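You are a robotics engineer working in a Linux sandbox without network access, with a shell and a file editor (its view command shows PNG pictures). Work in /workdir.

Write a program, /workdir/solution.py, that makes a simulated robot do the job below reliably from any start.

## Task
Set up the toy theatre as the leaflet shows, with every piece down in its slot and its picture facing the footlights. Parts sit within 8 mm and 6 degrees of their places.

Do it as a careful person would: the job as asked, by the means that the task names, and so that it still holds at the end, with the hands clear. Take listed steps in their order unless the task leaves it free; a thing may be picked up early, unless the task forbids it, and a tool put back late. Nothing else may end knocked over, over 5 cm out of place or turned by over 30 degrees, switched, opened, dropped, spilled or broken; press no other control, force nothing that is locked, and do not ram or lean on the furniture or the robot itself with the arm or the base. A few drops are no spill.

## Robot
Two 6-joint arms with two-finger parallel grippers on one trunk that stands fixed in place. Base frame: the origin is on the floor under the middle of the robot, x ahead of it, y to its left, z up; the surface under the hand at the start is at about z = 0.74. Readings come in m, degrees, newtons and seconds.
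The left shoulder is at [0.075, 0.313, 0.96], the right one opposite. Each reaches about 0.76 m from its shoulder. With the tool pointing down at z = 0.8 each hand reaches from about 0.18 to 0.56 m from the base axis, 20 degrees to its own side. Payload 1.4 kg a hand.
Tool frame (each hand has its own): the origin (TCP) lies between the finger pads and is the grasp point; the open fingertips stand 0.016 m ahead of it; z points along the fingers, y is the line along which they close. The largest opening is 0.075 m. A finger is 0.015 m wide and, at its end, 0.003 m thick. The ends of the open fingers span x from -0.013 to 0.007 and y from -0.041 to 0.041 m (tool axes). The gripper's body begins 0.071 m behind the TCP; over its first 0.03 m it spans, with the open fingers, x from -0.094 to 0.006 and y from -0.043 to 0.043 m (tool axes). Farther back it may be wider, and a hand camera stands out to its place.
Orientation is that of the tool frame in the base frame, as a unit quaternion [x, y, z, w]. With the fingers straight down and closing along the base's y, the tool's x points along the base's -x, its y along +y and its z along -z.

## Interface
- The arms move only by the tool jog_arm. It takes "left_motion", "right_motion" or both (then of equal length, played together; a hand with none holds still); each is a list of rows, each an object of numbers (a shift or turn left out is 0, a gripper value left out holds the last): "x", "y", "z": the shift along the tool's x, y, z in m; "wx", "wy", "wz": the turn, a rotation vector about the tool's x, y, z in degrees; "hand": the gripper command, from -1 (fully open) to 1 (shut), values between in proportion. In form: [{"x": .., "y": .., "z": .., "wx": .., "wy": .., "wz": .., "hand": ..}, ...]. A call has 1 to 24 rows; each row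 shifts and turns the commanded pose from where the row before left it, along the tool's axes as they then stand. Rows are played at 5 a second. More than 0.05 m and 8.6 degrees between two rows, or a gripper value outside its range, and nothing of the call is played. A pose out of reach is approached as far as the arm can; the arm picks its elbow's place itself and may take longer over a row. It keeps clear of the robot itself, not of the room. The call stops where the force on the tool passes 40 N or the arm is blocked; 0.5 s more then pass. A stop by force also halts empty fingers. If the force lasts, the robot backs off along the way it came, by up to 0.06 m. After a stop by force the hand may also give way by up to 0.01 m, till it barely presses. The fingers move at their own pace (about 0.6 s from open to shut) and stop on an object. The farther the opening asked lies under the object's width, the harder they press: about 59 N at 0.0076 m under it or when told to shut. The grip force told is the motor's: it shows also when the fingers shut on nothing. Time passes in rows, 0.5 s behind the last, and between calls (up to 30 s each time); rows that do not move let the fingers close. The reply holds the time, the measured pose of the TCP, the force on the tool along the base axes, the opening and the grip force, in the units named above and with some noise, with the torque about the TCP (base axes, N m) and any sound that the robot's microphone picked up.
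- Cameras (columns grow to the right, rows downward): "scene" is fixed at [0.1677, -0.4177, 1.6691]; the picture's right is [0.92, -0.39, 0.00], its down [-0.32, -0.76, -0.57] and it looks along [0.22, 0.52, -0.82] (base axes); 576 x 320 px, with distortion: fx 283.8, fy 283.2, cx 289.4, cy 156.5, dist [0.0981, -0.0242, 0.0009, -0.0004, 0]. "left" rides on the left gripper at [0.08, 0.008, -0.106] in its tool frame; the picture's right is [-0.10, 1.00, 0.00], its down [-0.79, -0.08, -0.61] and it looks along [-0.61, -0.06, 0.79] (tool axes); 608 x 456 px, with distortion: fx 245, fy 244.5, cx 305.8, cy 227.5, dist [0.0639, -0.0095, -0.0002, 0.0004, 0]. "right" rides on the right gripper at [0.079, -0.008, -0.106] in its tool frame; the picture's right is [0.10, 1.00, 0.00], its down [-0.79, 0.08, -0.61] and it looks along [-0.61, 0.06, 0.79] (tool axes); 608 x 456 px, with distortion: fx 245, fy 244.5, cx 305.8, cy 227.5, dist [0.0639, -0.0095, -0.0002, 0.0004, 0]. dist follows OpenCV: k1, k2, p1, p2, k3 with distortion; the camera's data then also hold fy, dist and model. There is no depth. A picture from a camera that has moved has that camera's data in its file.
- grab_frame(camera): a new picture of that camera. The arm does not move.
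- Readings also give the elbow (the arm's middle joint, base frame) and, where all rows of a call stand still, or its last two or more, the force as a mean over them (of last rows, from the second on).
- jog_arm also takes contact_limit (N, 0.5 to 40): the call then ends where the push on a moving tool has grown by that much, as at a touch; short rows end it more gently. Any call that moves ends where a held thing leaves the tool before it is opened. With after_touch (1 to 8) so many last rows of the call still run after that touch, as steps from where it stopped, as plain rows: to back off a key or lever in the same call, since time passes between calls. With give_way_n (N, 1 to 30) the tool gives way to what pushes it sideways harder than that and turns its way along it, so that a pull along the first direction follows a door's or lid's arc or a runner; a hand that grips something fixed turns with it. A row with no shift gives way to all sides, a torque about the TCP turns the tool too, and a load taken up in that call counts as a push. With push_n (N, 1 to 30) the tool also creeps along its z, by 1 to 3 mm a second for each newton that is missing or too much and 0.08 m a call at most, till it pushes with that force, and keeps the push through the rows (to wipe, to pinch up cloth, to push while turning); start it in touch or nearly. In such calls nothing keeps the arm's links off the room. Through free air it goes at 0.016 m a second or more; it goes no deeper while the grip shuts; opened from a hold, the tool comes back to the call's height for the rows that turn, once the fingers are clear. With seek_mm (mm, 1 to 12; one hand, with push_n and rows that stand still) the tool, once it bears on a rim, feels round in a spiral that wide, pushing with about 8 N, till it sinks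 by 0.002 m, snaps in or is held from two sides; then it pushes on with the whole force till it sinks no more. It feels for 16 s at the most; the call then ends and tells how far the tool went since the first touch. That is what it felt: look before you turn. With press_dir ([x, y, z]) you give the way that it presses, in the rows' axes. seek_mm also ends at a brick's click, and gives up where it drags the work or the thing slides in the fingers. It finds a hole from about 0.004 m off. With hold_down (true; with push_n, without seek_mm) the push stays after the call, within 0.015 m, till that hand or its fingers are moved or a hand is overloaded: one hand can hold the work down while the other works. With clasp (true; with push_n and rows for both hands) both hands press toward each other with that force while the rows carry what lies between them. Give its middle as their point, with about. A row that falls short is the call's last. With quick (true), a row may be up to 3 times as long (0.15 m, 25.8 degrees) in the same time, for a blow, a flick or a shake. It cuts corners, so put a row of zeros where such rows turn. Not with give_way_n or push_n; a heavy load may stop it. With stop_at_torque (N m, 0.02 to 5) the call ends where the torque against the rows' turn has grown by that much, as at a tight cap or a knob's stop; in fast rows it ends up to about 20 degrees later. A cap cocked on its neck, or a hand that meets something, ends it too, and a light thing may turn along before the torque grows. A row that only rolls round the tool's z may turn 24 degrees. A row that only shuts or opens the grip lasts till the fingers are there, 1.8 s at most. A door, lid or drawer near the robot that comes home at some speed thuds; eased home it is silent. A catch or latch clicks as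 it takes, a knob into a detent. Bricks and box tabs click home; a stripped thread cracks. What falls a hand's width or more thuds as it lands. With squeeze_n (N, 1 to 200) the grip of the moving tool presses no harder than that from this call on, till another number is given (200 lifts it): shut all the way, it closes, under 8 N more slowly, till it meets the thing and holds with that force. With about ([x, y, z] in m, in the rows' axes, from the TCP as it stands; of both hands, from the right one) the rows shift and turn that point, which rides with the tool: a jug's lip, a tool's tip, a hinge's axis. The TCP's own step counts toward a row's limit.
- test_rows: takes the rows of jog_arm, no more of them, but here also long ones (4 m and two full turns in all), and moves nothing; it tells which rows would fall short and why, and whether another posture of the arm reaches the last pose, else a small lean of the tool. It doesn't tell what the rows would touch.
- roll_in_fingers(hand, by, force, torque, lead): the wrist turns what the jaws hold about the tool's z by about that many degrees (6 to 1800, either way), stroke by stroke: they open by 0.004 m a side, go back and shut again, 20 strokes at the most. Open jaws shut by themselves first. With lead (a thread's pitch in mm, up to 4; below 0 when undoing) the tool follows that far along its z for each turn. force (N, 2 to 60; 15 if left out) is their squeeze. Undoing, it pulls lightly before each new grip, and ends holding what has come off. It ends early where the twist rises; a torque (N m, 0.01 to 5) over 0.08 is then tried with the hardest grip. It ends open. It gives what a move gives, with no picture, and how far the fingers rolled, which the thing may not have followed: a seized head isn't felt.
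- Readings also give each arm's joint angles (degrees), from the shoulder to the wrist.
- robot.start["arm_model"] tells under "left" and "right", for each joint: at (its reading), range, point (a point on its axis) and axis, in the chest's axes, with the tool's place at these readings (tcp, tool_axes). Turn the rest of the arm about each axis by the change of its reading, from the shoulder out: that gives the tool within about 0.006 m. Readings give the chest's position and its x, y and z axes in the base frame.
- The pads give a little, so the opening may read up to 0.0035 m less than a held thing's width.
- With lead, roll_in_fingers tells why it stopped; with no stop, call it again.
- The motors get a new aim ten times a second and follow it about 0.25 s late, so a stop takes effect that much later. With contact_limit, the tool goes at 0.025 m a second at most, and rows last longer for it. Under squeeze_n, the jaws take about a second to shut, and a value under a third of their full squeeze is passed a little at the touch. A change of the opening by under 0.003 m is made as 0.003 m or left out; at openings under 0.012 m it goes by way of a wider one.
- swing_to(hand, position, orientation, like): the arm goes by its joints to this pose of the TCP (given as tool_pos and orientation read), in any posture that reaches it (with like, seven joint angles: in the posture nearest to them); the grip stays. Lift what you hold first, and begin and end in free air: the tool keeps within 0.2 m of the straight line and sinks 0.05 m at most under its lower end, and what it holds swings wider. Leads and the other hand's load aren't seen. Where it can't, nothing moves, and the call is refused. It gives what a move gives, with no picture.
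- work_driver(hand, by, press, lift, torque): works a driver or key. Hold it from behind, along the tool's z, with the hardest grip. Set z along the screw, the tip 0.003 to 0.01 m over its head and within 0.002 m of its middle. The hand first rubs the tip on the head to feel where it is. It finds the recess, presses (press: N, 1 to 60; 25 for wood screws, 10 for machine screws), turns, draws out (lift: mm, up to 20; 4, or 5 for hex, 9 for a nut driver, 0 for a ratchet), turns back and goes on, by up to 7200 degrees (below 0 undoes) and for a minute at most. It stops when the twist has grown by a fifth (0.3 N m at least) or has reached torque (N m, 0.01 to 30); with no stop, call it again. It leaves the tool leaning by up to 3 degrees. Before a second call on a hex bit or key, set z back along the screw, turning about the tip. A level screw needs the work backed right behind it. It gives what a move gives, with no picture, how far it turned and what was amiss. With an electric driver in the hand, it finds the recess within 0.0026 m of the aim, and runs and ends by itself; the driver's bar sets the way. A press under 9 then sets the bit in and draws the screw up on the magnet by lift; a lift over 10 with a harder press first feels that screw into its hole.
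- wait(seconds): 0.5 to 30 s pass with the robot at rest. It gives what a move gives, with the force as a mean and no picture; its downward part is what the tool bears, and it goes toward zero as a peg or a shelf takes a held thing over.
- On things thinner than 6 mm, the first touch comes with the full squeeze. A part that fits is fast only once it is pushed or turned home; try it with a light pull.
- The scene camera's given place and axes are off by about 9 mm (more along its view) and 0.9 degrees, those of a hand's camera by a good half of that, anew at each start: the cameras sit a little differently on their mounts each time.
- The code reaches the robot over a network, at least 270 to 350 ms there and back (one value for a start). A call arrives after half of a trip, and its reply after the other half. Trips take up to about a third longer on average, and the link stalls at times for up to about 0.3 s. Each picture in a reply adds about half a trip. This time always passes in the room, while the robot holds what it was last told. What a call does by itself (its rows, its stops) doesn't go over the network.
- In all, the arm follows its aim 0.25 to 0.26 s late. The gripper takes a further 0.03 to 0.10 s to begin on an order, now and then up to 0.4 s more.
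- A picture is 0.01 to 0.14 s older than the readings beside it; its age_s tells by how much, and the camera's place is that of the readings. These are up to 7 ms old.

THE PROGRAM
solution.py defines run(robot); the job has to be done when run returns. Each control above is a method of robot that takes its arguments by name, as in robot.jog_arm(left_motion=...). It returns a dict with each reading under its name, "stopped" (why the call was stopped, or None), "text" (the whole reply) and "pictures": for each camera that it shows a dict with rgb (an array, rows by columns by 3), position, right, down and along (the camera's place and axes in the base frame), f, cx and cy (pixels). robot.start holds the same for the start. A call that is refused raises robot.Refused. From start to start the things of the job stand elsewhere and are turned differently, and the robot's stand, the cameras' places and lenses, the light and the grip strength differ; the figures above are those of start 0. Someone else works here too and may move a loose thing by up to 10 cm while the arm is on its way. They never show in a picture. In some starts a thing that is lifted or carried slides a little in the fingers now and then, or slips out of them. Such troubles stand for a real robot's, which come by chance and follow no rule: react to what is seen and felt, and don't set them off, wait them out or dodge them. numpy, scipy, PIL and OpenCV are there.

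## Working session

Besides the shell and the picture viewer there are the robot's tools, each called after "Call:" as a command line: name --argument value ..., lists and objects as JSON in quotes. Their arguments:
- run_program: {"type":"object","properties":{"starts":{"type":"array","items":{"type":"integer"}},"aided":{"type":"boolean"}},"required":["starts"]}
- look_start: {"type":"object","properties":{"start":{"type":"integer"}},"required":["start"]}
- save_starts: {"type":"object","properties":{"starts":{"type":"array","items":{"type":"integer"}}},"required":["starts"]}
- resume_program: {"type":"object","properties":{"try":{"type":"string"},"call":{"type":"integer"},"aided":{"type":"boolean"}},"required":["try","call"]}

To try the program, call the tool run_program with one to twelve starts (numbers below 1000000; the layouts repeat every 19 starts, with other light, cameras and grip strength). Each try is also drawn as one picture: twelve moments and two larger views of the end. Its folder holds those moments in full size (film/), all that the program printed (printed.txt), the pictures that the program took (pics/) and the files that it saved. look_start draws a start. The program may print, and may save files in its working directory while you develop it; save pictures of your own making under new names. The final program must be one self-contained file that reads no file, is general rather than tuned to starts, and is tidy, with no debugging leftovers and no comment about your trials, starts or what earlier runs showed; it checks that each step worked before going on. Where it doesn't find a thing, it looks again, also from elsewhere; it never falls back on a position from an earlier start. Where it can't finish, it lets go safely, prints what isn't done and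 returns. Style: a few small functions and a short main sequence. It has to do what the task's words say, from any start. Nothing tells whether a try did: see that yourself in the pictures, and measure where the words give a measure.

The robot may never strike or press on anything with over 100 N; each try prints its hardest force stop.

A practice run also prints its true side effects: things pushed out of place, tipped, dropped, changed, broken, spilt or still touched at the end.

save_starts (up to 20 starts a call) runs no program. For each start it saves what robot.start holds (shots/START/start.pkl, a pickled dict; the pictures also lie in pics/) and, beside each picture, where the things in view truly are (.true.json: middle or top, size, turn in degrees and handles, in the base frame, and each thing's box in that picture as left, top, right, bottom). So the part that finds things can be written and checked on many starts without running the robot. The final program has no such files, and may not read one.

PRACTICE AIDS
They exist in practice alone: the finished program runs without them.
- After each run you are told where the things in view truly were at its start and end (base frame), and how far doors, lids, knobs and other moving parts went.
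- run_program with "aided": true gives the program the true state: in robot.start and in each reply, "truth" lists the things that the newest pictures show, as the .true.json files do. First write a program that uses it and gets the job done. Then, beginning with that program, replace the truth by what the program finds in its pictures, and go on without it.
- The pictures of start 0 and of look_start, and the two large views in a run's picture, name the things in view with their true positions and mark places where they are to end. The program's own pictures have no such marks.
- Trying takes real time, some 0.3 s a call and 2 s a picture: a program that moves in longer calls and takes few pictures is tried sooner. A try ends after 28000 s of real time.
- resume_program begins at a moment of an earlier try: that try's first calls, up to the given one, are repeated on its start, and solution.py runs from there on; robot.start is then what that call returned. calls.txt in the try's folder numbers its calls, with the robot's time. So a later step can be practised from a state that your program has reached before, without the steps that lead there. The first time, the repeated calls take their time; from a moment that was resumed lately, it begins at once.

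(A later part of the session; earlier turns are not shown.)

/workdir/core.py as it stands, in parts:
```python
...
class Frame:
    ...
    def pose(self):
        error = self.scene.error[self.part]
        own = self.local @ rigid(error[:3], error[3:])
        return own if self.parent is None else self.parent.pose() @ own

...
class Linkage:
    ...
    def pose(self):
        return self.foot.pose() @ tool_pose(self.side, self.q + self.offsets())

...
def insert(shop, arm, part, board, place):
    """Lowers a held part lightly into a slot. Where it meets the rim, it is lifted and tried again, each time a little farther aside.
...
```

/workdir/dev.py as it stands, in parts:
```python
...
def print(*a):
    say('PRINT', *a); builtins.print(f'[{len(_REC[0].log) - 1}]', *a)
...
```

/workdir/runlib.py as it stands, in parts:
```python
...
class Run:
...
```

```bash
cd /workdir && cat runlib.py && cat > tmp/h1.py <<'E'
import sys; sys.path.insert(0,'.')
import numpy as np, core
from runlib import Run
np.set_printoptions(precision=1, suppress=True, linewidth=200)
r = Run(sys.argv[1])
keys = sorted(r.snaps)
last=None
for k in keys:
    if k[0] > int(sys.argv[2]): break
    shop = r.shop(k, vars(core))
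    def f(p): return np.r_[p[:2,3]*1000, np.degrees(np.arctan2(p[1,0],p[0,0]))]
    print(k, *[f'{n[:2]} {f(shop.things[n].pose())}' for n in ('stage','left holder','right holder') if n in shop.things], '|', *[f'{n[:2]} {f(p)}' for n,p in shop.homes.items() if n==sys.argv[3]])
E
python3 tmp/h1.py 019_start3 90 "left holder" 2>&1 | tail -50 | cut -c1-200
```

```text
"""Loads a run: logged replies with pictures, and snapshots of the workshop before each look."""
import os, pickle, glob, cv2, io, zlib
class Run:
    def __init__(s, path, snaps=None):
        s.path=os.path.abspath(path) if '/' in path else glob.glob(f'/workdir/runs/{path}*')[0]; s.L=pickle.load(open(s.path+'/log.pkl','rb'))
        files=sorted(glob.glob(s.path+'/pics/*.png'),key=lambda f:int(f.split('/')[-1].split('_')[0]))
        s.files={(0,c):f'{s.path}/pics/000_{c}.png' for c in ('scene','left','right')}
        s.files.update(zip([(i,c) for i,x in enumerate(s.L) if i for c in x[2].get('pictures',{})],files[3:]))
        f=snaps or s.path+'/snaps.pkl'
        if os.path.exists(f): s.snaps,s.moves=pickle.load(open(f,'rb'))
    def reply(s,i):
        r=dict(s.L[i][2]); r['pictures']={c:dict(p,rgb=cv2.imread(s.files[i,c])[...,::-1].copy()) for c,p in r.get('pictures',{}).items()}; return r
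    def shop(s,i,C,camera=None):
        """The workshop before look i, with the classes of namespace C; and camera, picture."""
        camera=camera or next(c for n,c in s.snaps if n==i)
        class U(pickle.Unpickler):
            def persistent_load(u,p):
                if p=='robot': return None
                if isinstance(p,tuple): return p[1]
                return C[p[6:]] if p.startswith('class ') else C['SHAPES'][p]
        shop=U(io.BytesIO(zlib.decompress(s.snaps[i,camera]))).load()
        if not hasattr(shop,'table'):
            import numpy as np
            shop.table=shop.scene.table=C['Table'](); shop.seen=np.zeros(len(shop.table.GRID),bool); del shop.__dict__['unseen']
            for a in shop.arms.values(): a.setbacks=0
        return shop,camera,s.reply(i).get('pictures',{}).get(camera)
Traceback (most recent call last):
  File "/workdir/tmp/h1.py", line 10, in <module>
    shop = r.shop(k, vars(core))
  File "/workdir/runlib.py", line 15, in shop
    camera=camera or next(c for n,c in s.snaps if n==i)
                     ~~~~^^^^^^^^^^^^^^^^^^^^^^^^^^^^^^
StopIteration
```

```bash
cd /workdir && sed -i 's/shop = r.shop(k, vars(core))/shop = r.shop(k[0], vars(core), k[1])[0]/' tmp/h1.py && python3 tmp/h1.py 019_start3 90 "left holder" 2>&1 | tail -50 | cut -c1-200
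```

```text
(0, 'left') st [429.6 116.4 173.3] le [427.  490.1 -98.6] ri [ 345.9 -190.7  -86.2] | le [424.7 487.1 -98.5]
(0, 'right') st [435.  116.7 173.5] le [431.9 489.9 -98.2] ri [ 352.5 -190.6  -86. ] | le [424.7 487.1 -98.5]
(0, 'scene') |
(2, 'left') st [437.4 121.3 173.9] le [432.3 494.  -97.8] ri [ 357.8 -186.7  -85.6] | le [424.7 487.1 -98.5]
(4, 'left') st [437.9 121.3 174. ] le [432.1 494.  -97.7] ri [ 358.7 -187.   -85.5] | le [424.7 487.1 -98.5]
(6, 'left') st [437.9 121.5 174.1] le [432.2 494.  -97.7] ri [ 358.8 -186.8  -85.5] | le [424.7 487.1 -98.5]
(9, 'right') st [438.2 121.4 174.1] le [432.4 493.9 -97.7] ri [ 358.8 -186.9  -85.5] | le [424.7 487.1 -98.5]
(11, 'right') st [438.4 121.6 174.1] le [432.3 494.2 -97.6] ri [ 359.4 -186.7  -85.5] | le [424.7 487.1 -98.5]
(13, 'right') st [438.3 121.9 174.1] le [432.  494.5 -97.6] ri [ 359.4 -186.7  -85.5] | le [424.7 487.1 -98.5]
(16, 'left') st [438.2 121.9 174.2] le [431.6 494.6 -97.6] ri [ 359.4 -186.7  -85.4] | le [424.7 487.1 -98.5]
(18, 'left') st [437.9 121.9 174.2] le [431.8 494.2 -97.6] ri [ 358.6 -187.2  -85.5] | le [424.7 487.1 -98.5]
(21, 'right') st [438.4 121.3 174.1] le [432.  494.8 -97.6] ri [ 358.7 -187.5  -85.6] | le [424.7 487.1 -98.5]
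(23, 'right') st [438.3 121.3 174.2] le [431.9 494.8 -97.6] ri [ 358.9 -187.4  -85.5] | le [424.7 487.1 -98.5]
(30, 'right') st [438.3 121.3 174.2] le [431.9 494.8 -97.6] ri [ 358.9 -187.5  -85.5] | le [424.7 487.1 -98.5]
(32, 'right') st [437.8 121.6 174.1] le [432.2 494.5 -97.6] ri [ 358.9 -187.6  -85.5] | le [424.7 487.1 -98.5]
(34, 'right') st [437.9 121.5 174.2] le [432.3 494.4 -97.6] ri [ 358.9 -187.5  -85.5] | le [424.7 487.1 -98.5]
(36, 'right') st [437.9 121.5 174.2] le [432.4 494.4 -97.6] ri [ 358.9 -187.5  -85.5] | le [424.7 487.1 -98.5]
(40, 'left') st [437.9 121.5 174.2] le [432.3 494.4 -97.7] ri [ 358.9 -187.5  -85.5] | le [424.7 487.1 -98.5]
(43, 'left') st [438.1 121.5 174.2] le [432.3 494.2 -97.6] ri [ 359.  -187.5  -85.5] | le [424.7 487.1 -98.5]
(45, 'left') st [437.6 121.7 174.2] le [432.5 494.5 -97.7] ri [ 359.  -187.5  -85.5] | le [424.7 487.1 -98.5]
(52, 'left') st [437.5 121.8 174.2] le [432.3 494.7 -97.6] ri [ 358.9 -187.4  -85.5] | le [424.7 487.1 -98.5]
(54, 'left') st [439.6 121.6 174.1] le [432.4 494.5 -97.6] ri [ 359.  -187.4  -85.5] | le [424.7 487.1 -98.5]
(56, 'left') st [440.1 121.5 174.1] le [432.4 494.4 -97.6] ri [ 359.  -187.4  -85.5] | le [424.7 487.1 -98.5]
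(58, 'left') st [440.4 121.6 174.1] le [432.4 494.4 -97.6] ri [ 359.  -187.4  -85.5] | le [424.7 487.1 -98.5]
(62, 'right') st [440.4 121.5 174.1] le [432.4 494.4 -97.6] ri [ 359.  -187.4  -85.5] | le [424.7 487.1 -98.5]
(63, 'scene') st [440.3 121.6 174.1] le [432.3 494.4 -97.6] ri [ 358.6 -187.7  -85.4] | le [424.7 487.1 -98.5]
(65, 'left') st [440.1 121.5 174.1] le [432.2 494.1 -97.6] ri [ 359.4 -187.5  -85.4] | le [424.7 487.1 -98.5]
(69, 'right') st [440.  121.6 174. ] le [432.2 494.2 -97.6] ri [ 359.5 -187.6  -85.4] | le [424.7 487.1 -98.5]
(71, 'right') st [439.8 121.4 174. ] le [432.4 494.1 -97.6] ri [ 359.4 -186.9  -85.5] | le [424.7 487.1 -98.5]
(78, 'right') st [439.7 121.3 174. ] le [432.4 494.1 -97.7] ri [ 359.5 -186.8  -85.5] | le [424.7 487.1 -98.5]
(80, 'left') st [438.8 121.8 174. ] le [433.  494.5 -97.5] ri [ 359.2 -186.6  -85.5] | le [424.7 487.1 -98.5]
(82, 'right') st [439.  121.8 174. ] le [433.1 494.5 -97.5] ri [ 359.4 -186.6  -85.6] | le [424.7 487.1 -98.5]
(84, 'left') st [439.  121.7 174. ] le [433.1 494.4 -97.5] ri [ 359.3 -186.7  -85.6] | le [424.7 487.1 -98.5]
(86, 'left') st [439.  121.7 174. ] le [433.1 494.5 -97.5] ri [ 359.4 -186.8  -85.6] | le [424.7 487.1 -98.5]
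(90, 'left') st [439.  121.7 174. ] le [433.  494.5 -97.5] ri [ 359.4 -186.8  -85.6] | le [424.7 487.1 -98.5]
```

```bash
cd /workdir && python3 tmp/h1.py runs/019_start3 90 "left holder" 2>&1 | awk 'NR<4 || NR>26' | cut -c1-200; grep -n "homes" src/* oracle.py
```

```text
(0, 'left') st [480.1  95.7  -4.3] le [547.1 388.4 -89.2] ri [ 412.6 -199.6  -85.8] | le [543.2 391.8 -88.8]
(0, 'right') st [493.7  90.   -4.7] le [558.4 383.2 -89. ] ri [ 426.  -206.7  -85.9] | le [543.2 391.8 -88.8]
(0, 'scene') |
(67, 'right') st [494.6  89.8  -4.4] le [558.  383.4 -88.7] ri [ 428.8 -206.7  -85.5] | le [543.2 391.8 -88.8]
(70, 'left') st [494.7  89.8  -4.4] le [557.9 383.5 -88.8] ri [ 428.9 -206.8  -85.5] | le [543.2 391.8 -88.8]
(72, 'left') st [494.5  89.8  -4.3] le [557.5 383.3 -88.7] ri [ 428.9 -206.8  -85.5] | le [543.2 391.8 -88.8]
(76, 'left') st [494.5  90.   -4.4] le [ 523.   406.8 -101.3] ri [ 429.  -206.7  -85.5] | le [543.2 391.8 -88.8]
(78, 'left') st [494.7  89.9  -4.4] le [ 518.7  408.4 -101.4] ri [ 428.9 -206.7  -85.5] | le [543.2 391.8 -88.8]
(80, 'left') st [494.7  89.9  -4.4] le [ 510.7  414.8 -100.2] ri [ 428.9 -206.7  -85.5] | le [543.2 391.8 -88.8]
(84, 'left') st [494.7  89.9  -4.4] le [ 509.7  414.2 -100.3] ri [ 428.9 -206.7  -85.5] | le [543.2 391.8 -88.8]
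(88, 'right') st [494.7  90.   -4.4] le [ 513.1  411.3 -100.7] ri [ 428.9 -206.7  -85.5] | le [543.2 391.8 -88.8]
(90, 'right') st [494.6  90.1  -4.4] le [ 513.1  411.4 -100.7] ri [ 429.  -206.1  -85.5] | le [543.2 391.8 -88.8]
src/70_looking.py:164:        self.lost, self.homes, self.last_places = set(BOARDS), {}, {}
src/70_looking.py:240:        if board.name not in self.homes or norm(board.pose()[:3, 3] - self.homes[board.name][:3, 3]) > 0.05:
src/70_looking.py:241:            self.homes[board.name] = board.pose()
src/90_actions.py:240:    start, home, best = board.pose(), shop.homes[board.name], None
src/99_main.py:18:    for name in shop.homes:
```

```bash
cd /workdir && cat src/00_head* src/30_scene* src/40_vision*
```

```text
"""Sets up the toy theatre: finds the boards, then seats every part in the order of the leaflet.

Lengths are in metres and angles in radians; only the drawings of the things are in millimetres.
"""
from contextlib import contextmanager, suppress
from functools import cached_property
from itertools import permutations, product
from types import SimpleNamespace

import cv2
import numpy as np
from scipy.spatial.distance import cdist
from scipy.spatial.transform import Rotation

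MM = 0.001
DEG = np.pi / 180
UP = np.array([0.0, 0.0, 1.0])
RNG = np.random.default_rng(1)


# ---------------------------------------------------------------- poses

def rigid(shift=(0, 0, 0), turn=(0, 0, 0)):
    pose = np.eye(4)
    pose[:3, :3] = cv2.Rodrigues(np.array(turn, float))[0]
    pose[:3, 3] = shift
    return pose


def inverse(pose):
    return np.linalg.inv(pose)


def carried(pose, points):
    return points @ pose[:3, :3].T + pose[:3, 3]


def twist_between(a, b):
    """Shift and turn from pose a to pose b, in the axes of a."""
    step = inverse(a) @ b
    return np.r_[step[:3, 3], Rotation.from_matrix(step[:3, :3]).as_rotvec()]


def adjoint(pose):
    """Takes a twist in the axes of the pose to the outer axes."""
    out = np.zeros((6, 6))
    out[:3, :3] = out[3:, 3:] = pose[:3, :3]
    out[:3, 3:] = np.cross(pose[:3, 3], pose[:3, :3].T).T
    return out


def carried_twists(twists, point):
    """How a point moves with each of the twists (columns)."""
    return twists[:3] + np.cross(twists[3:].T, point).T


def norm(vectors):
    return np.sqrt((vectors * vectors).sum(-1))


def unit(vectors):
    return vectors / np.maximum(norm(vectors), 1e-12)[..., None]


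def spread(shift_mm, turn_deg):
    """Standard deviations of a twist."""
    return np.r_[np.ones(3) * MM * shift_mm, np.ones(3) * DEG * turn_deg]


def sliding(shift_mm, turn_deg):
    """The same for a thing that stays level."""
    return spread([shift_mm, shift_mm, 0], [0, 0, turn_deg])


# ---------------------------------------------------------------- what is known, and how well
# One Kalman filter holds the errors of the arms, of the cameras' mounts and of every thing's pose.

class Frame:
    """A pose relative to a parent frame. Its six errors are part of the scene's state."""

    def __init__(self, scene, parent, local, deviation, shape=None, name=None):
        self.scene, self.parent, self.local, self.shape, self.name = scene, parent, local, shape, name
        self.part = scene.add(self, deviation)

    def pose(self):
        error = self.scene.error[self.part]
        own = self.local @ rigid(error[:3], error[3:])
        return own if self.parent is None else self.parent.pose() @ own

    def twists(self):
        """How the frame moves (twist in base axes) with each of the scene's errors."""
        out = np.zeros((6, len(self.scene.error))) if self.parent is None else self.parent.twists()
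        out[:, self.part] = adjoint(self.pose())
        return out

    def absorb(self, error):
        self.local = self.local @ rigid(error[:3], error[3:])

    def doubt(self, deviation, axes=None):
        """Adds doubt along and about the frame's own axes, or those of another pose."""
        root = (np.eye(6) if axes is None else adjoint(inverse(self.pose()) @ axes)) * deviation
        self.scene.covariance[self.part, self.part] += root @ root.T

    def may_have_slid(self, shift_mm, turn_deg):
        """Adds doubt about where the frame is on the table, and how it is turned."""
        self.doubt(sliding(shift_mm, turn_deg), rigid(self.pose()[:3, 3]))

    def put(self, parent, local, deviation):
        """Forgets the old pose and takes a new one."""
        self.parent, self.local = parent, local
        self.scene.covariance[self.part] = self.scene.covariance[:, self.part] = 0
        self.doubt(deviation)

    def hang_on(self, parent):
        """Keeps the pose, and what is known about it, under a new parent."""
        pose, twists = self.pose(), self.twists()
        change = np.eye(len(self.scene.error))
        change[self.part] = adjoint(inverse(pose)) @ (twists - (parent.twists() if parent else 0))
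        self.scene.covariance = change @ self.scene.covariance @ change.T
        self.parent, self.local = parent, inverse(parent.pose()) @ pose if parent else pose


class Linkage:
    """The true pose of a tool. The arm's foot and joints stand off their readings by fixed amounts and by some play."""
    OFFSET = np.array([0.6, 0.7, 0.7, 2.5, 1.5, 2.5]) * DEG
    PLAY = np.array([0.15, 0.15, 0.15, 0.25, 0.2, 0.2]) * DEG

    def __init__(self, scene, side, q):
        self.scene, self.side, self.q = scene, side, q
        self.foot = Frame(scene, None, np.eye(4), spread(np.array([14, 10, 4]), 0.2))
        self.part = scene.add(self, np.r_[self.OFFSET, self.PLAY])
        self.errors = np.zeros(12)
        scene.know(carried_twists(self.twists(), self.pose()[:3, 3]), np.zeros(3), 4 * MM)

    def offsets(self):
        errors = self.errors + self.scene.error[self.part]
        return errors[:6] + errors[6:]

    def pose(self):
        return self.foot.pose() @ tool_pose(self.side, self.q + self.offsets())

    def twists(self):
        _, points, axes = arm_geometry(self.side, self.q + self.offsets())
        out = self.foot.twists()
        out[:, self.part] = np.tile(np.c_[np.cross(points, axes), axes].T, 2)
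        return out

    def absorb(self, error):
        self.errors = self.errors + error

    def went_to(self, q):
        """The farther a joint goes, the less of its former play remains."""
        way = np.abs(q - self.q)
        kept = np.exp(-(way + 0.3 * way.max()) / (8 * DEG))
        fade = np.ones(len(self.scene.error))
        play = slice(self.part.start + 6, self.part.stop)
        fade[play] = kept
        self.scene.covariance *= np.outer(fade, fade)
        self.scene.covariance[play, play] += np.diag(self.PLAY ** 2 * (1 - kept ** 2))
        self.errors[6:] *= kept
        self.q = q


class Table:
    """The table stands square to the robot, with a wall behind it and one on its right. It is where pictures show most of its colour."""
    HALF, STEP = np.array([0.35, 0.65]), 0.02
    XS, YS = np.arange(0.01, 1.1, STEP), np.arange(-0.89, 1, STEP)
    GRID = np.array(list(product(XS, YS, [TABLE_Z])))

    def __init__(self):
        self.middle, self.votes = np.array([0.5, 0.15]), np.zeros((len(self.XS), len(self.YS)))

    def learn(self, view):
        warmth = pick(view.tones, view.spots(self.GRID))[:, 0, 1:].sum(1)
        self.votes += (view.in_sight(self.GRID) * np.sign(warmth - 0.55)).reshape(self.votes.shape)
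        xs, ys = np.arange(0.42, 0.63, 0.01), np.arange(0.2, -0.15, -0.01)
        rows, columns = (np.clip((half - np.abs(line - middles[:, None])) / self.STEP + 0.5, 0, 1)
                         for half, line, middles in zip(self.HALF, (self.XS, self.YS), (xs, ys)))
        self.middle = np.array(list(product(xs, ys)))[np.argmax(rows @ self.votes @ columns.T)]

    def beyond(self, points):
        """How far points are outside the table's edge; below zero within it."""
        return (np.abs(points[..., :2] - self.middle) - self.HALF).max(-1)

    def within_reach(self):
        """Which spots of the grid are places on the table that a hand may get to."""
        return (self.beyond(self.GRID) < -0.01) & (cdist(self.GRID, [shoulder(side) for side in SIDES]).min(1) < 0.68)

    def room(self):
        """The lowest and the highest corner of the free space over the table."""
        return np.array([-0.2, self.middle[1] - self.HALF[1] - 0.085, TABLE_Z]), np.array([self.middle[0] + self.HALF[0], 0.85, 2])


class Scene:
    """All frames, and their joint uncertainty. `error` is a correction that is being tried and isn't absorbed yet."""

    def __init__(self):
        self.frames, self.things, self.table = [], {}, Table()
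        self.error, self.covariance = np.zeros(0), np.zeros((0, 0))

    def add(self, frame, deviation):
        first = len(self.error)
        self.frames.append(frame)
        self.error = np.r_[self.error, 0 * deviation]
        self.covariance = np.pad(self.covariance, (0, len(deviation)))
        self.covariance[first:, first:] = np.diag(deviation ** 2)
        return slice(first, len(self.error))

    def place(self, name, shape, parent, local, deviation):
        if name in self.things:
            self.things[name].put(parent, local, deviation)
        else:
            self.things[name] = Frame(self, parent, local, deviation, shape, name)
        return self.things[name]

    def state(self):
        return [(frame, frame.parent, frame.local) for frame in self.things.values()], len(self.frames), self.covariance.copy()

    def restore(self, state):
        """Takes back what was placed since the state was noted."""
        places, count, self.covariance = *state[:2], state[2].copy()
        self.things.clear()
        for frame, parent, local in places:
            self.things[frame.name], frame.parent, frame.local = frame, parent, local
        self.frames, self.error = self.frames[:count], np.zeros(len(self.covariance))

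    def with_riders(self, thing):
        return [thing] + [other for other in self.things.values() if other.parent is thing]

    def solve(self, slopes, misses, weights):
        """The correction that fits these measurements, taken at the present one, and the covariance that goes with it."""
        weighted = slopes.T * weights
        covariance = np.linalg.solve(np.eye(len(self.error)) + self.covariance @ (weighted @ slopes), self.covariance)
        return covariance @ (weighted @ (misses + slopes @ self.error)), (covariance + covariance.T) / 2

    def accept(self, error, covariance):
        for frame in self.frames:
            frame.absorb(error[frame.part])
        self.error, self.covariance = 0 * error, covariance

    def know(self, slopes, misses, deviation):
        self.accept(*self.solve(slopes, misses, np.ones(len(misses)) / deviation ** 2))

    def cast(self, eye, rays):
        """What rays (base axes) meet first: the multiple of each ray, and the ink there."""
        depth = (TABLE_Z - eye[2]) / np.minimum(rays[:, 2], -1e-6)
        ink = np.where(self.table.beyond(eye + depth[:, None] * rays) < 0, INK['table'], INK['unknown'])
        for shape, pose in [(thing.shape, thing.pose()) for thing in self.things.values()] + [STAND]:
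            back = inverse(pose)
            its_depth, its_ink = shape.hit(carried(back, eye), rays @ back[:3, :3].T)
            ink = np.where(its_depth < depth, its_ink, ink)
            depth = np.minimum(its_depth, depth)
        return depth, ink


# ---------------------------------------------------------------- matching drawings to pictures

TONES = np.array([[0.2, 0.2, 0.2], [1, -1, 0], [0.4, 0.4, -0.8]], np.float32)
PROFILE = np.arange(-3.5, 4)
SHARP_STEP = np.array([-0.5, -0.2, 0.45, 0.7, 0.45, -0.2, -0.5])
DIRECTIONS = 12
RING = np.exp(np.arange(12) * np.pi / 6 * 1j).view(float).reshape(-1, 2)


def tones(rgb):
    """Lightness, redness and yellowness, whose steps don't depend on exposure or colour cast."""
    return np.log(np.maximum(rgb, 0) + 25) @ TONES.T


def blurred(profiles, pixels):
    kernel = np.exp(-0.5 * ((PROFILE[:, None] - PROFILE) / pixels) ** 2)
    return kernel / kernel.sum(1, keepdims=True) @ profiles


def pick(image, spots):
    """Interpolated values at an array of (column, row) spots."""
    spots = spots.astype(np.float32).reshape(len(spots), -1, 2)
    return cv2.remap(image, spots[..., 0], spots[..., 1], cv2.INTER_LINEAR, borderMode=cv2.BORDER_REPLICATE)


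class View:
    """An undistorted picture, with the frame of the camera that took it."""

    def __init__(self, picture, frame):
        self.frame, self.maps, self.shares = frame, {}, {}
        self.focal, self.centre = np.array([picture['f'], picture['fy']]), np.array([picture['cx'], picture['cy']])
        lens = np.array([[picture['f'], 0, picture['cx']], [0, picture['fy'], picture['cy']], [0, 0, 1]])
        self.size = np.array(picture['rgb'].shape[1::-1])
        across, down = cv2.initUndistortRectifyMap(lens, np.array(picture['dist'], float), None, lens, tuple(self.size), cv2.CV_32FC1)
        self.rgb = cv2.remap(np.float32(picture['rgb']), across, down, cv2.INTER_CUBIC)
        self.tones = tones(self.rgb)
        self.clear = np.uint8((across > 4) & (across < self.size[0] - 5) & (down > 4) & (down < self.size[1] - 5))
        self.clear[[0, -1]] = self.clear[:, [0, -1]] = 0

    def project(self, points):
        """Spots of points given in the camera's axes."""
        return points[..., :2] / np.maximum(points[..., 2:], 0.01) * self.focal + self.centre

    def spots(self, points):
        """Spots of points given in the base's axes."""
        return self.project(carried(inverse(self.frame.pose()), points))

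    def rays(self, spots):
        flat = (spots.reshape(-1, 2) - self.centre) / self.focal
        return np.c_[flat, np.ones(len(flat))] @ self.frame.pose()[:3, :3].T

    def cells(self, spots):
        cells = np.clip(spots + 0.5, 0, self.size - 1).astype(np.int32)
        return cells[..., 1] * self.size[0] + cells[..., 0]

    def shows(self, spots):
        return self.clear.ravel()[self.cells(spots)] > 0

    def in_sight(self, points, reach=np.inf):
        """Which points (base axes) lie in the picture, no farther off than some reach, and behind no known thing."""
        camera = self.frame.pose()
        rays = points - camera[:3, 3]
        depth = rays @ camera[:3, 2]
        return self.shows(self.spots(points)) & (depth > 0.05) & (depth < reach) & (self.frame.scene.cast(camera[:3, 3], rays)[0] > 0.999)

    def cover(self, centres, radii):
        """Leaves out the parts of the picture that lie behind these balls."""
        for point, radius in zip(carried(inverse(self.frame.pose()), centres), radii):
            if point[2] > 0 and norm(point) > radius:
                aside = unit(np.cross(point, [0, 1, 0]))
                ring = RING @ [aside, unit(np.cross(point, aside))] * (radius / np.sqrt(1 - (radius / norm(point)) ** 2) + 2 * MM)
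                cv2.fillPoly(self.clear, [cv2.convexHull(np.int32(self.project(point + ring)))], 0)

    def cover_fingers(self, gap):
        """Leaves out the camera's own fingers and gripper."""
        back = inverse(self.frame.local)
        roots = np.array([(-0.09, gap / 2, -0.072), (0.007, gap / 2 + 0.026, -0.06), (0.007, gap / 2 + 0.026, -0.072)])
        body = np.array([(x, y, z) for x in (-0.09, 0.007) for y in (-0.066, 0.066) for z in (-0.06, -0.1)])
        one, other = finger_outlines(gap)
        for part in (np.vstack([one, roots]), np.vstack([other, roots * [1, -1, 1]]), body):
            hull = cv2.convexHull(np.int32(self.project(carried(back, part))))
            cv2.fillPoly(self.clear, [hull], 0)
            cv2.polylines(self.clear, [hull], True, 0, 9)

    def accept(self, fit):
        """Learns from a fit, and notes how well each thing in it matched. The first thing stands for them all."""
        self.frame.scene.accept(fit.error, fit.covariance)
        for i, thing in enumerate(fit.edges.things):
            weights = fit.edges.weights * (fit.edges.owner == i)
            if weights.sum() > 8:
                self.shares[thing] = np.average(fit.good, weights=weights)
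        self.shares[fit.edges.things[0]] = fit.share

    def judge(self, fit, least):
        """Accepts a fit in which a least share of the edges match; of any other it only notes that share."""
        self.shares[fit.edges.things[0]] = fit.share
        if fit.share > least:
            self.accept(fit)

    def steps_near(self, reach):
        """For each direction and tone, and for steps in any tone, the strongest step of that kind within some pixels."""
        if reach not in self.maps:
            soft = cv2.GaussianBlur(self.tones, (0, 0), 0.8)
            across, down = (cv2.Sobel(soft, cv2.CV_32F, *order, scale=1 / 8) * self.clear[..., None] for order in ((1, 0), (0, 1)))
            size = across ** 2 + down ** 2 + 1e-9
            disc = cv2.getStructuringElement(cv2.MORPH_ELLIPSE, (2 * reach + 1,) * 2)
            maps = []
            for angle in np.arange(DIRECTIONS) * 2 * np.pi / DIRECTIONS:
                step = across * np.float32(np.cos(angle)) + down * np.float32(np.sin(angle))
                step *= step ** 2 / size > 0.8
                kinds = np.uint8(np.clip(np.dstack([step, cv2.transform(np.abs(step), np.ones((1, 3)))]) * 1000, 0, 255))
                maps.append(np.moveaxis(cv2.dilate(kinds, disc), -1, 0).reshape(4, -1))
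            self.maps[reach] = np.array(maps).ravel()
        return self.maps[reach]


class Edges:
    """Points on the edges of some things that a view should show, with the steps in tone expected across them.

    Between bare wood and metal the light decides the step. Such edges are `plain`: any sharp step will do for them.
    """

    def __init__(self, view, things, spacing=3.0):
        self.view, self.things, self.scene = view, things, view.frame.scene
        lines = [thing.shape.edges((inverse(thing.pose()) @ view.frame.pose())[:3, 3]) for thing in things]
        self.owner = np.concatenate([np.full(len(points), i) for i, (points, _) in enumerate(lines)])
        self.own_points, ways = (np.vstack(x) for x in zip(*lines))
        points = self.points()
        self.spots = view.project(points)
        course = view.project(self.points(ways * 0.001)) - self.spots
        self.normals = unit(course[:, ::-1] * [1, -1])
        self.steps, self.plain, self.weights = np.zeros((len(points), 7, 3)), np.zeros(len(points), bool), np.zeros(len(points))
        seen = (points[:, 2] > 0.03) & view.shows(self.spots)
        self.keep(seen & (np.diff(np.floor(np.cumsum(norm(course) * seen) / spacing), prepend=0) > 0))
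        if len(self.owner):
            self.expect()

    def __len__(self):
        return len(self.owner)

    def keep(self, chosen):
        for name in ('owner', 'own_points', 'spots', 'normals', 'steps', 'plain', 'weights'):
            setattr(self, name, getattr(self, name)[chosen])

    def points(self, shift=0):
        """The points in the camera's axes, as things stand now."""
        back = inverse(self.view.frame.pose())
        poses = np.array([back @ thing.pose() for thing in self.things])[self.owner]
        return np.einsum('nij,nj->ni', poses[:, :3, :3], self.own_points + shift) + poses[:, :3, 3]

    def inks(self):
        """The inks across each edge, and whether the edge itself is in plain sight."""
        rays = self.view.rays(self.spots[:, None] + PROFILE[:, None] * self.normals[:, None])
        depth, ink = (x.reshape(len(self), -1) for x in self.scene.cast(self.view.frame.pose()[:3, 3], rays))
        own = self.points()[:, 2]
        return ink, (depth[:, 3:5].max(1) > own * 0.985) & (depth[:, 3:5].min(1) > own * 0.95)

    def expect(self):
        ink, in_sight = self.inks()
        grey = PALETTE[ink] @ np.array([[0.3], [0.59], [0.11]])
        colours = blurred(grey, 0.85) + blurred(PALETTE[ink] - grey, 1.4)
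        self.steps = np.diff(tones(colours), axis=1) * np.exp(-np.arange(-3, 4) ** 2 / 10)[:, None]
        shiny = np.array([thing.shape is LAMP for thing in self.things])[self.owner]
        self.plain = np.isin(ink, UNPAINTED).all(1) | (ink == INK['unknown']).any(1) | shiny
        self.weights = np.where(self.plain, 0.5, np.clip(norm(self.steps[:, 3]) / 0.12, 0, 1) ** 2)
        self.keep(in_sight & (ink[:, 3] != ink[:, 4]) & (self.weights > 0.06))

    def drift(self):
        """How each point moves in the camera's axes, and its spot in the picture, with the scene's errors."""
        camera, points = self.view.frame.pose(), self.points()
        against = self.view.frame.twists()
        twists = np.array([adjoint(inverse(camera)) @ (thing.twists() - against) for thing in self.things])[self.owner]
        moves = twists[:, :3] + np.cross(twists[:, 3:], points[:, :, None], axis=1)
        slopes = moves[:, :2] - (points[:, :2] / points[:, 2:])[..., None] * moves[:, 2:]
        return moves, slopes * (self.view.focal / points[:, 2:])[..., None]

    def match(self, reach):
        """For each point: how far along its normal the expected step lies in the picture, and whether it was found."""
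        spots = self.view.project(self.points())
        offsets = np.arange(-reach - 4.5, reach + 5)
        line = spots[:, None] + offsets[:, None] * self.normals[:, None]
        aside = self.normals[:, None, ::-1] * [1, -1]
        steps = np.diff(sum(pick(self.view.tones, line + k * aside) for k in (-1, 0, 1)) / 3, axis=1)
        windows = np.lib.stride_tricks.sliding_window_view(steps, 7, axis=1)
        size = (self.steps ** 2).sum((1, 2))[:, None] + 1e-12
        gain = np.einsum('nsct,ntc->ns', windows, self.steps) / size
        likeness = gain / np.sqrt((windows ** 2 @ np.exp(-np.arange(-3, 4) ** 2 / 5)).sum(2) / size + 0.08)
        middle = windows[self.plain][..., 3]
        sharp = np.clip((windows[self.plain] @ SHARP_STEP * unit(middle)).sum(-1), 0, 1.5 * norm(middle))
        gain[self.plain], likeness[self.plain] = sharp, sharp / (sharp + 0.012)
        before, at, after = gain[:, :-2], gain[:, 1:-1], gain[:, 2:]
        shifts = np.arange(-reach, reach + 1)
        merit = np.where((at >= before) & (at >= after) & (at < 4), likeness[:, 1:-1], 0)
        best = np.arange(len(self)), np.argmax(merit - 0.25 * np.abs(shifts) / reach, 1)
        fine = 0.5 * (after - before)[best] / np.maximum((2 * at - before - after)[best], 1e-6)
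        return shifts[best[1]] + np.clip(fine, -1, 1), merit[best] > 0.68


class FingerEdges(Edges):
    """The outline of a camera's own open fingers."""

    def inks(self):
        return np.tile(np.where(PROFILE > 0, INK['pine'], INK['finger']), (len(self), 1)), np.ones(len(self), bool)


def hunt(edges, tries=1500, count=1):
    """Corrections, among those that the uncertainty allows, under which the edges fall near steps of their kind."""
    scene, view = edges.scene, edges.view
    few = RNG.permutation(len(edges))[:160]
    points, steps = edges.points()[few], np.c_[edges.steps[few, 3] * ~edges.plain[few, None], 0.09 * edges.plain[few]]
    moves, slopes = (x[few] for x in edges.drift())
    sizes, ways = np.linalg.eigh(scene.covariance)
    root = ways * np.sqrt(np.maximum(sizes, 0))
    _, pixels, modes = np.linalg.svd(slopes.reshape(-1, len(root)) @ root / np.sqrt(len(few)), full_matrices=False)
    modes, pixels = root @ modes[pixels > 0.7].T, pixels[pixels > 0.7]
    if not len(pixels) or pixels[0] < 1.2:
        return [0 * scene.error]
    moves = np.float32(moves @ modes).reshape(-1, len(pixels)).T
    heading = np.arctan2(edges.normals[few, 1], edges.normals[few, 0])[:, None] + np.pi * (steps < 0)
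    layers = (np.round(heading * DIRECTIONS / (2 * np.pi)).astype(np.int32) % DIRECTIONS * 4 + np.arange(4)) * view.clear.size
    enough = np.float32(np.minimum(450 * np.abs(steps), 150) + 1)
    weights = np.float32(steps ** 2 / (steps ** 2).sum(1, keepdims=True) / enough)
    guesses = RNG.standard_normal((tries, len(pixels)))
    for reach in [r for r in (7, 7, 4, 4, 2, 2) if r < 1.7 * pixels[0] or r == 2]:
        cells = view.cells(view.project(np.float32(points) + (np.float32(guesses) @ moves).reshape(len(guesses), -1, 3)))
        found = (np.minimum(view.steps_near(reach)[cells[..., None] + layers], enough) * weights).sum(2)
        scores = ((found - 0.35) * view.clear.ravel()[cells]) @ edges.weights[few] / edges.weights[few].sum() - 0.003 * (guesses ** 2).sum(1)
        ranked = guesses[np.argsort(-scores)]
        best = ranked[:40]
        guesses = np.vstack([best, np.repeat(best, 20, 0) + RNG.standard_normal((800, len(pixels))) * np.minimum(0.6, 0.6 * reach / pixels)])
    chosen = []
    for guess in ranked[:200]:
        if len(chosen) < count and all(norm((guess - other) * pixels) > 8 for other in chosen):
            chosen.append(guess)
    return [modes @ guess for guess in chosen]


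def refine(view, things, start, kind=Edges):
    """Fits things to a view from a trial correction on. Tells how many of their edge points then match; absorbs nothing."""
    scene = view.frame.scene
    scene.error, fit = start, None
    for reaches in ((5, 3), (3, 2, 2)):
        edges = kind(view, things)
        if len(edges) < 12:
            fit = None
            break
        for reach in reaches:
            shifts, found = edges.match(reach)
            slopes = np.einsum('na,nas->ns', edges.normals, edges.drift()[1])
            noise = 1 + edges.plain + (0.7 * MM * view.focal[0] / edges.points()[:, 2]) ** 2
            error = scene.error
            for _ in range(3):
                left = shifts - slopes @ (error - scene.error)
                error, covariance = scene.solve(slopes, shifts, found / noise / (1 + (left / (0.45 * reach)) ** 2) ** 2)
            scene.error = error
        fit = SimpleNamespace(error=error, covariance=covariance, edges=edges, good=found & (np.abs(left) < 0.7 + 0.3 * np.sqrt(noise)))
        fit.share, fit.merit = np.average(fit.good, weights=edges.weights), (fit.good - 0.35) @ edges.weights
    scene.error = 0 * start
    return fit


def best_fit(view, things, tries=1500, count=1, kind=Edges):
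    edges = kind(view, things)
    if len(edges) < 12:
        return None
    fits = [refine(view, things, start, kind) for start in hunt(edges, tries, count)]
    return max((fit for fit in fits if fit), key=lambda fit: fit.merit, default=None)


def best_match(view, thing, axes, doubts, enough):
    """Fits a thing under growing doubts about its pose, till a share of its edges match. To have moved farther takes more proof."""
    scene = view.frame.scene
    before, best = scene.state(), None
    for deviation in doubts:
        if best is None or best.share < enough:
            thing.doubt(deviation, axes)
            fit = best_fit(view, scene.with_riders(thing), count=3 if deviation.any() else 1)
            scene.restore(before)
            if fit and (best is None or fit.merit > best.merit + 3 + 0.1 * fit.edges.weights.sum()):
                best = fit
    return best
```

```bash
cd /workdir && grep -n "hang_on" src/* dev.py oracle.py | cut -c1-120; cat oracle.py | head -90
```

```text
src/30_scene.py:41:    def hang_on(self, parent):
"""Planning test: kinematic robot, true poses instead of pictures."""
import os; os.environ['OMP_NUM_THREADS']=os.environ['OPENBLAS_NUM_THREADS']='1'
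import truthlib, sys, os, shutil, pickle, json, build, numpy as np
from types import SimpleNamespace
class Refused(Exception): pass
def go(S):
    s=S%100; d=f'/workdir/tmp/or{S}'; shutil.rmtree(d,ignore_errors=True); os.makedirs(d); os.chdir(d)
    C={}; exec(compile(build.source(),'core.py','exec'),C); g=SimpleNamespace(**C)
    start=pickle.load(open(f'/workdir/shots/{s}/start.pkl','rb'))
    things={}
    for c in ('scene','left','right'):
        for x in json.load(open(f'/workdir/shots/{s}/pics/000_{c}.true.json'))['things']: things[x['name'],tuple(x['centre'])]=x
    shops=[]
    class Mock:
        def __init__(m):
            m.Refused=Refused; m.start=start; m.r=dict(start); m.t=0
            m.T={c:g.tool_pose(c,g.read_posture(c,start)) for c in g.SIDES}
        def jog_arm(m,**k):
            for c in m.T:
                for row in k.get(c+'_motion',[]):
                    v=lambda n:row.get(n,0); m.t+=.2
                    m.T[c]=m.T[c]@g.rigid((v('x'),v('y'),v('z')),np.radians([v('wx'),v('wy'),v('wz')]))
                    if 'hand' in row: m.r[c+'_finger_gap']=max(W[0]-.001,(1-row['hand'])*.0375)
                q=np.degrees(g.joint_angles(c,m.T[c])); sg=g.SIDES[c]
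                m.r[c+'_joint angles']=[-sg*q[0],q[1],0,q[2],q[3],90+sg*q[4],-sg*q[5]]; m.r[c+'_tool_pos']=m.T[c][:3,3]
            m.t+=1; m.r.update(time_s=m.t,pictures={},text='',stopped=None); return dict(m.r)
    W=[0]; NOTE=[]
    _grasp=C['grasp']
    def grasp(shop,arm,part,index,*a): W[0]=part.widths[index]; return _grasp(shop,arm,part,index,*a)
    C['grasp']=grasp
    g.Servo.lead=lambda self,ways:0*ways
    real_look=g.Workshop.look
    def look(shop,camera,picture=None):
        if picture is not None:
            real_look(shop,camera,picture)
            if camera=='right':
                truthlib.lamps(g,shop,s)
                if S>=100: NOTE.append(truthlib.disturb(g,shop,S))
        v=SimpleNamespace(shares={t:1. for t in shop.things.values()})
        if camera!='scene' and picture is None:
            arm=shop.arms[camera]; eye=(arm.pose()@arm.camera.local)
        return v
    g.Workshop.look=look
    _vp=C['viewpoint']
    def vp(*a):
        w,q=_vp(*a); C['say'](f'  viewpoint {a[0].arm.side} worth {w:.2f} . .'); return w,q
    C['viewpoint']=vp
    exec(compile(open('/workdir/dev.py').read(),'dev.py','exec'),C)
    import io,contextlib
    o=io.StringIO()
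    with contextlib.redirect_stdout(o): C['run'](Mock())
    L=open('dev.txt').read().splitlines()
    ev=[' '.join(l.split()[2:]) for l in L if any(k in l for k in ('HAND_OVER','SLIDE','LAY_DOWN'))]
    ins=[' '.join(l.split()[3:]) for l in L if 'INSERT' in l]; ev+=['REST '+a for a,b in zip(ins,ins[1:]) if a.split()[1]==b.split()[1]]
    vw=[l.split()[-3] for l in L if 'viewpoint' in l]
    return f'== {S} {NOTE}: '+' | '.join(ev)+'\n   '+'\n   '.join(dict.fromkeys(o.getvalue().strip().splitlines()))[-900:]
if __name__=='__main__':
    from multiprocessing import Pool
    with Pool(2,maxtasksperchild=1) as P:
        for r in P.imap(go,list(map(int,sys.argv[1:])) or range(19)): print(r,flush=True)
```

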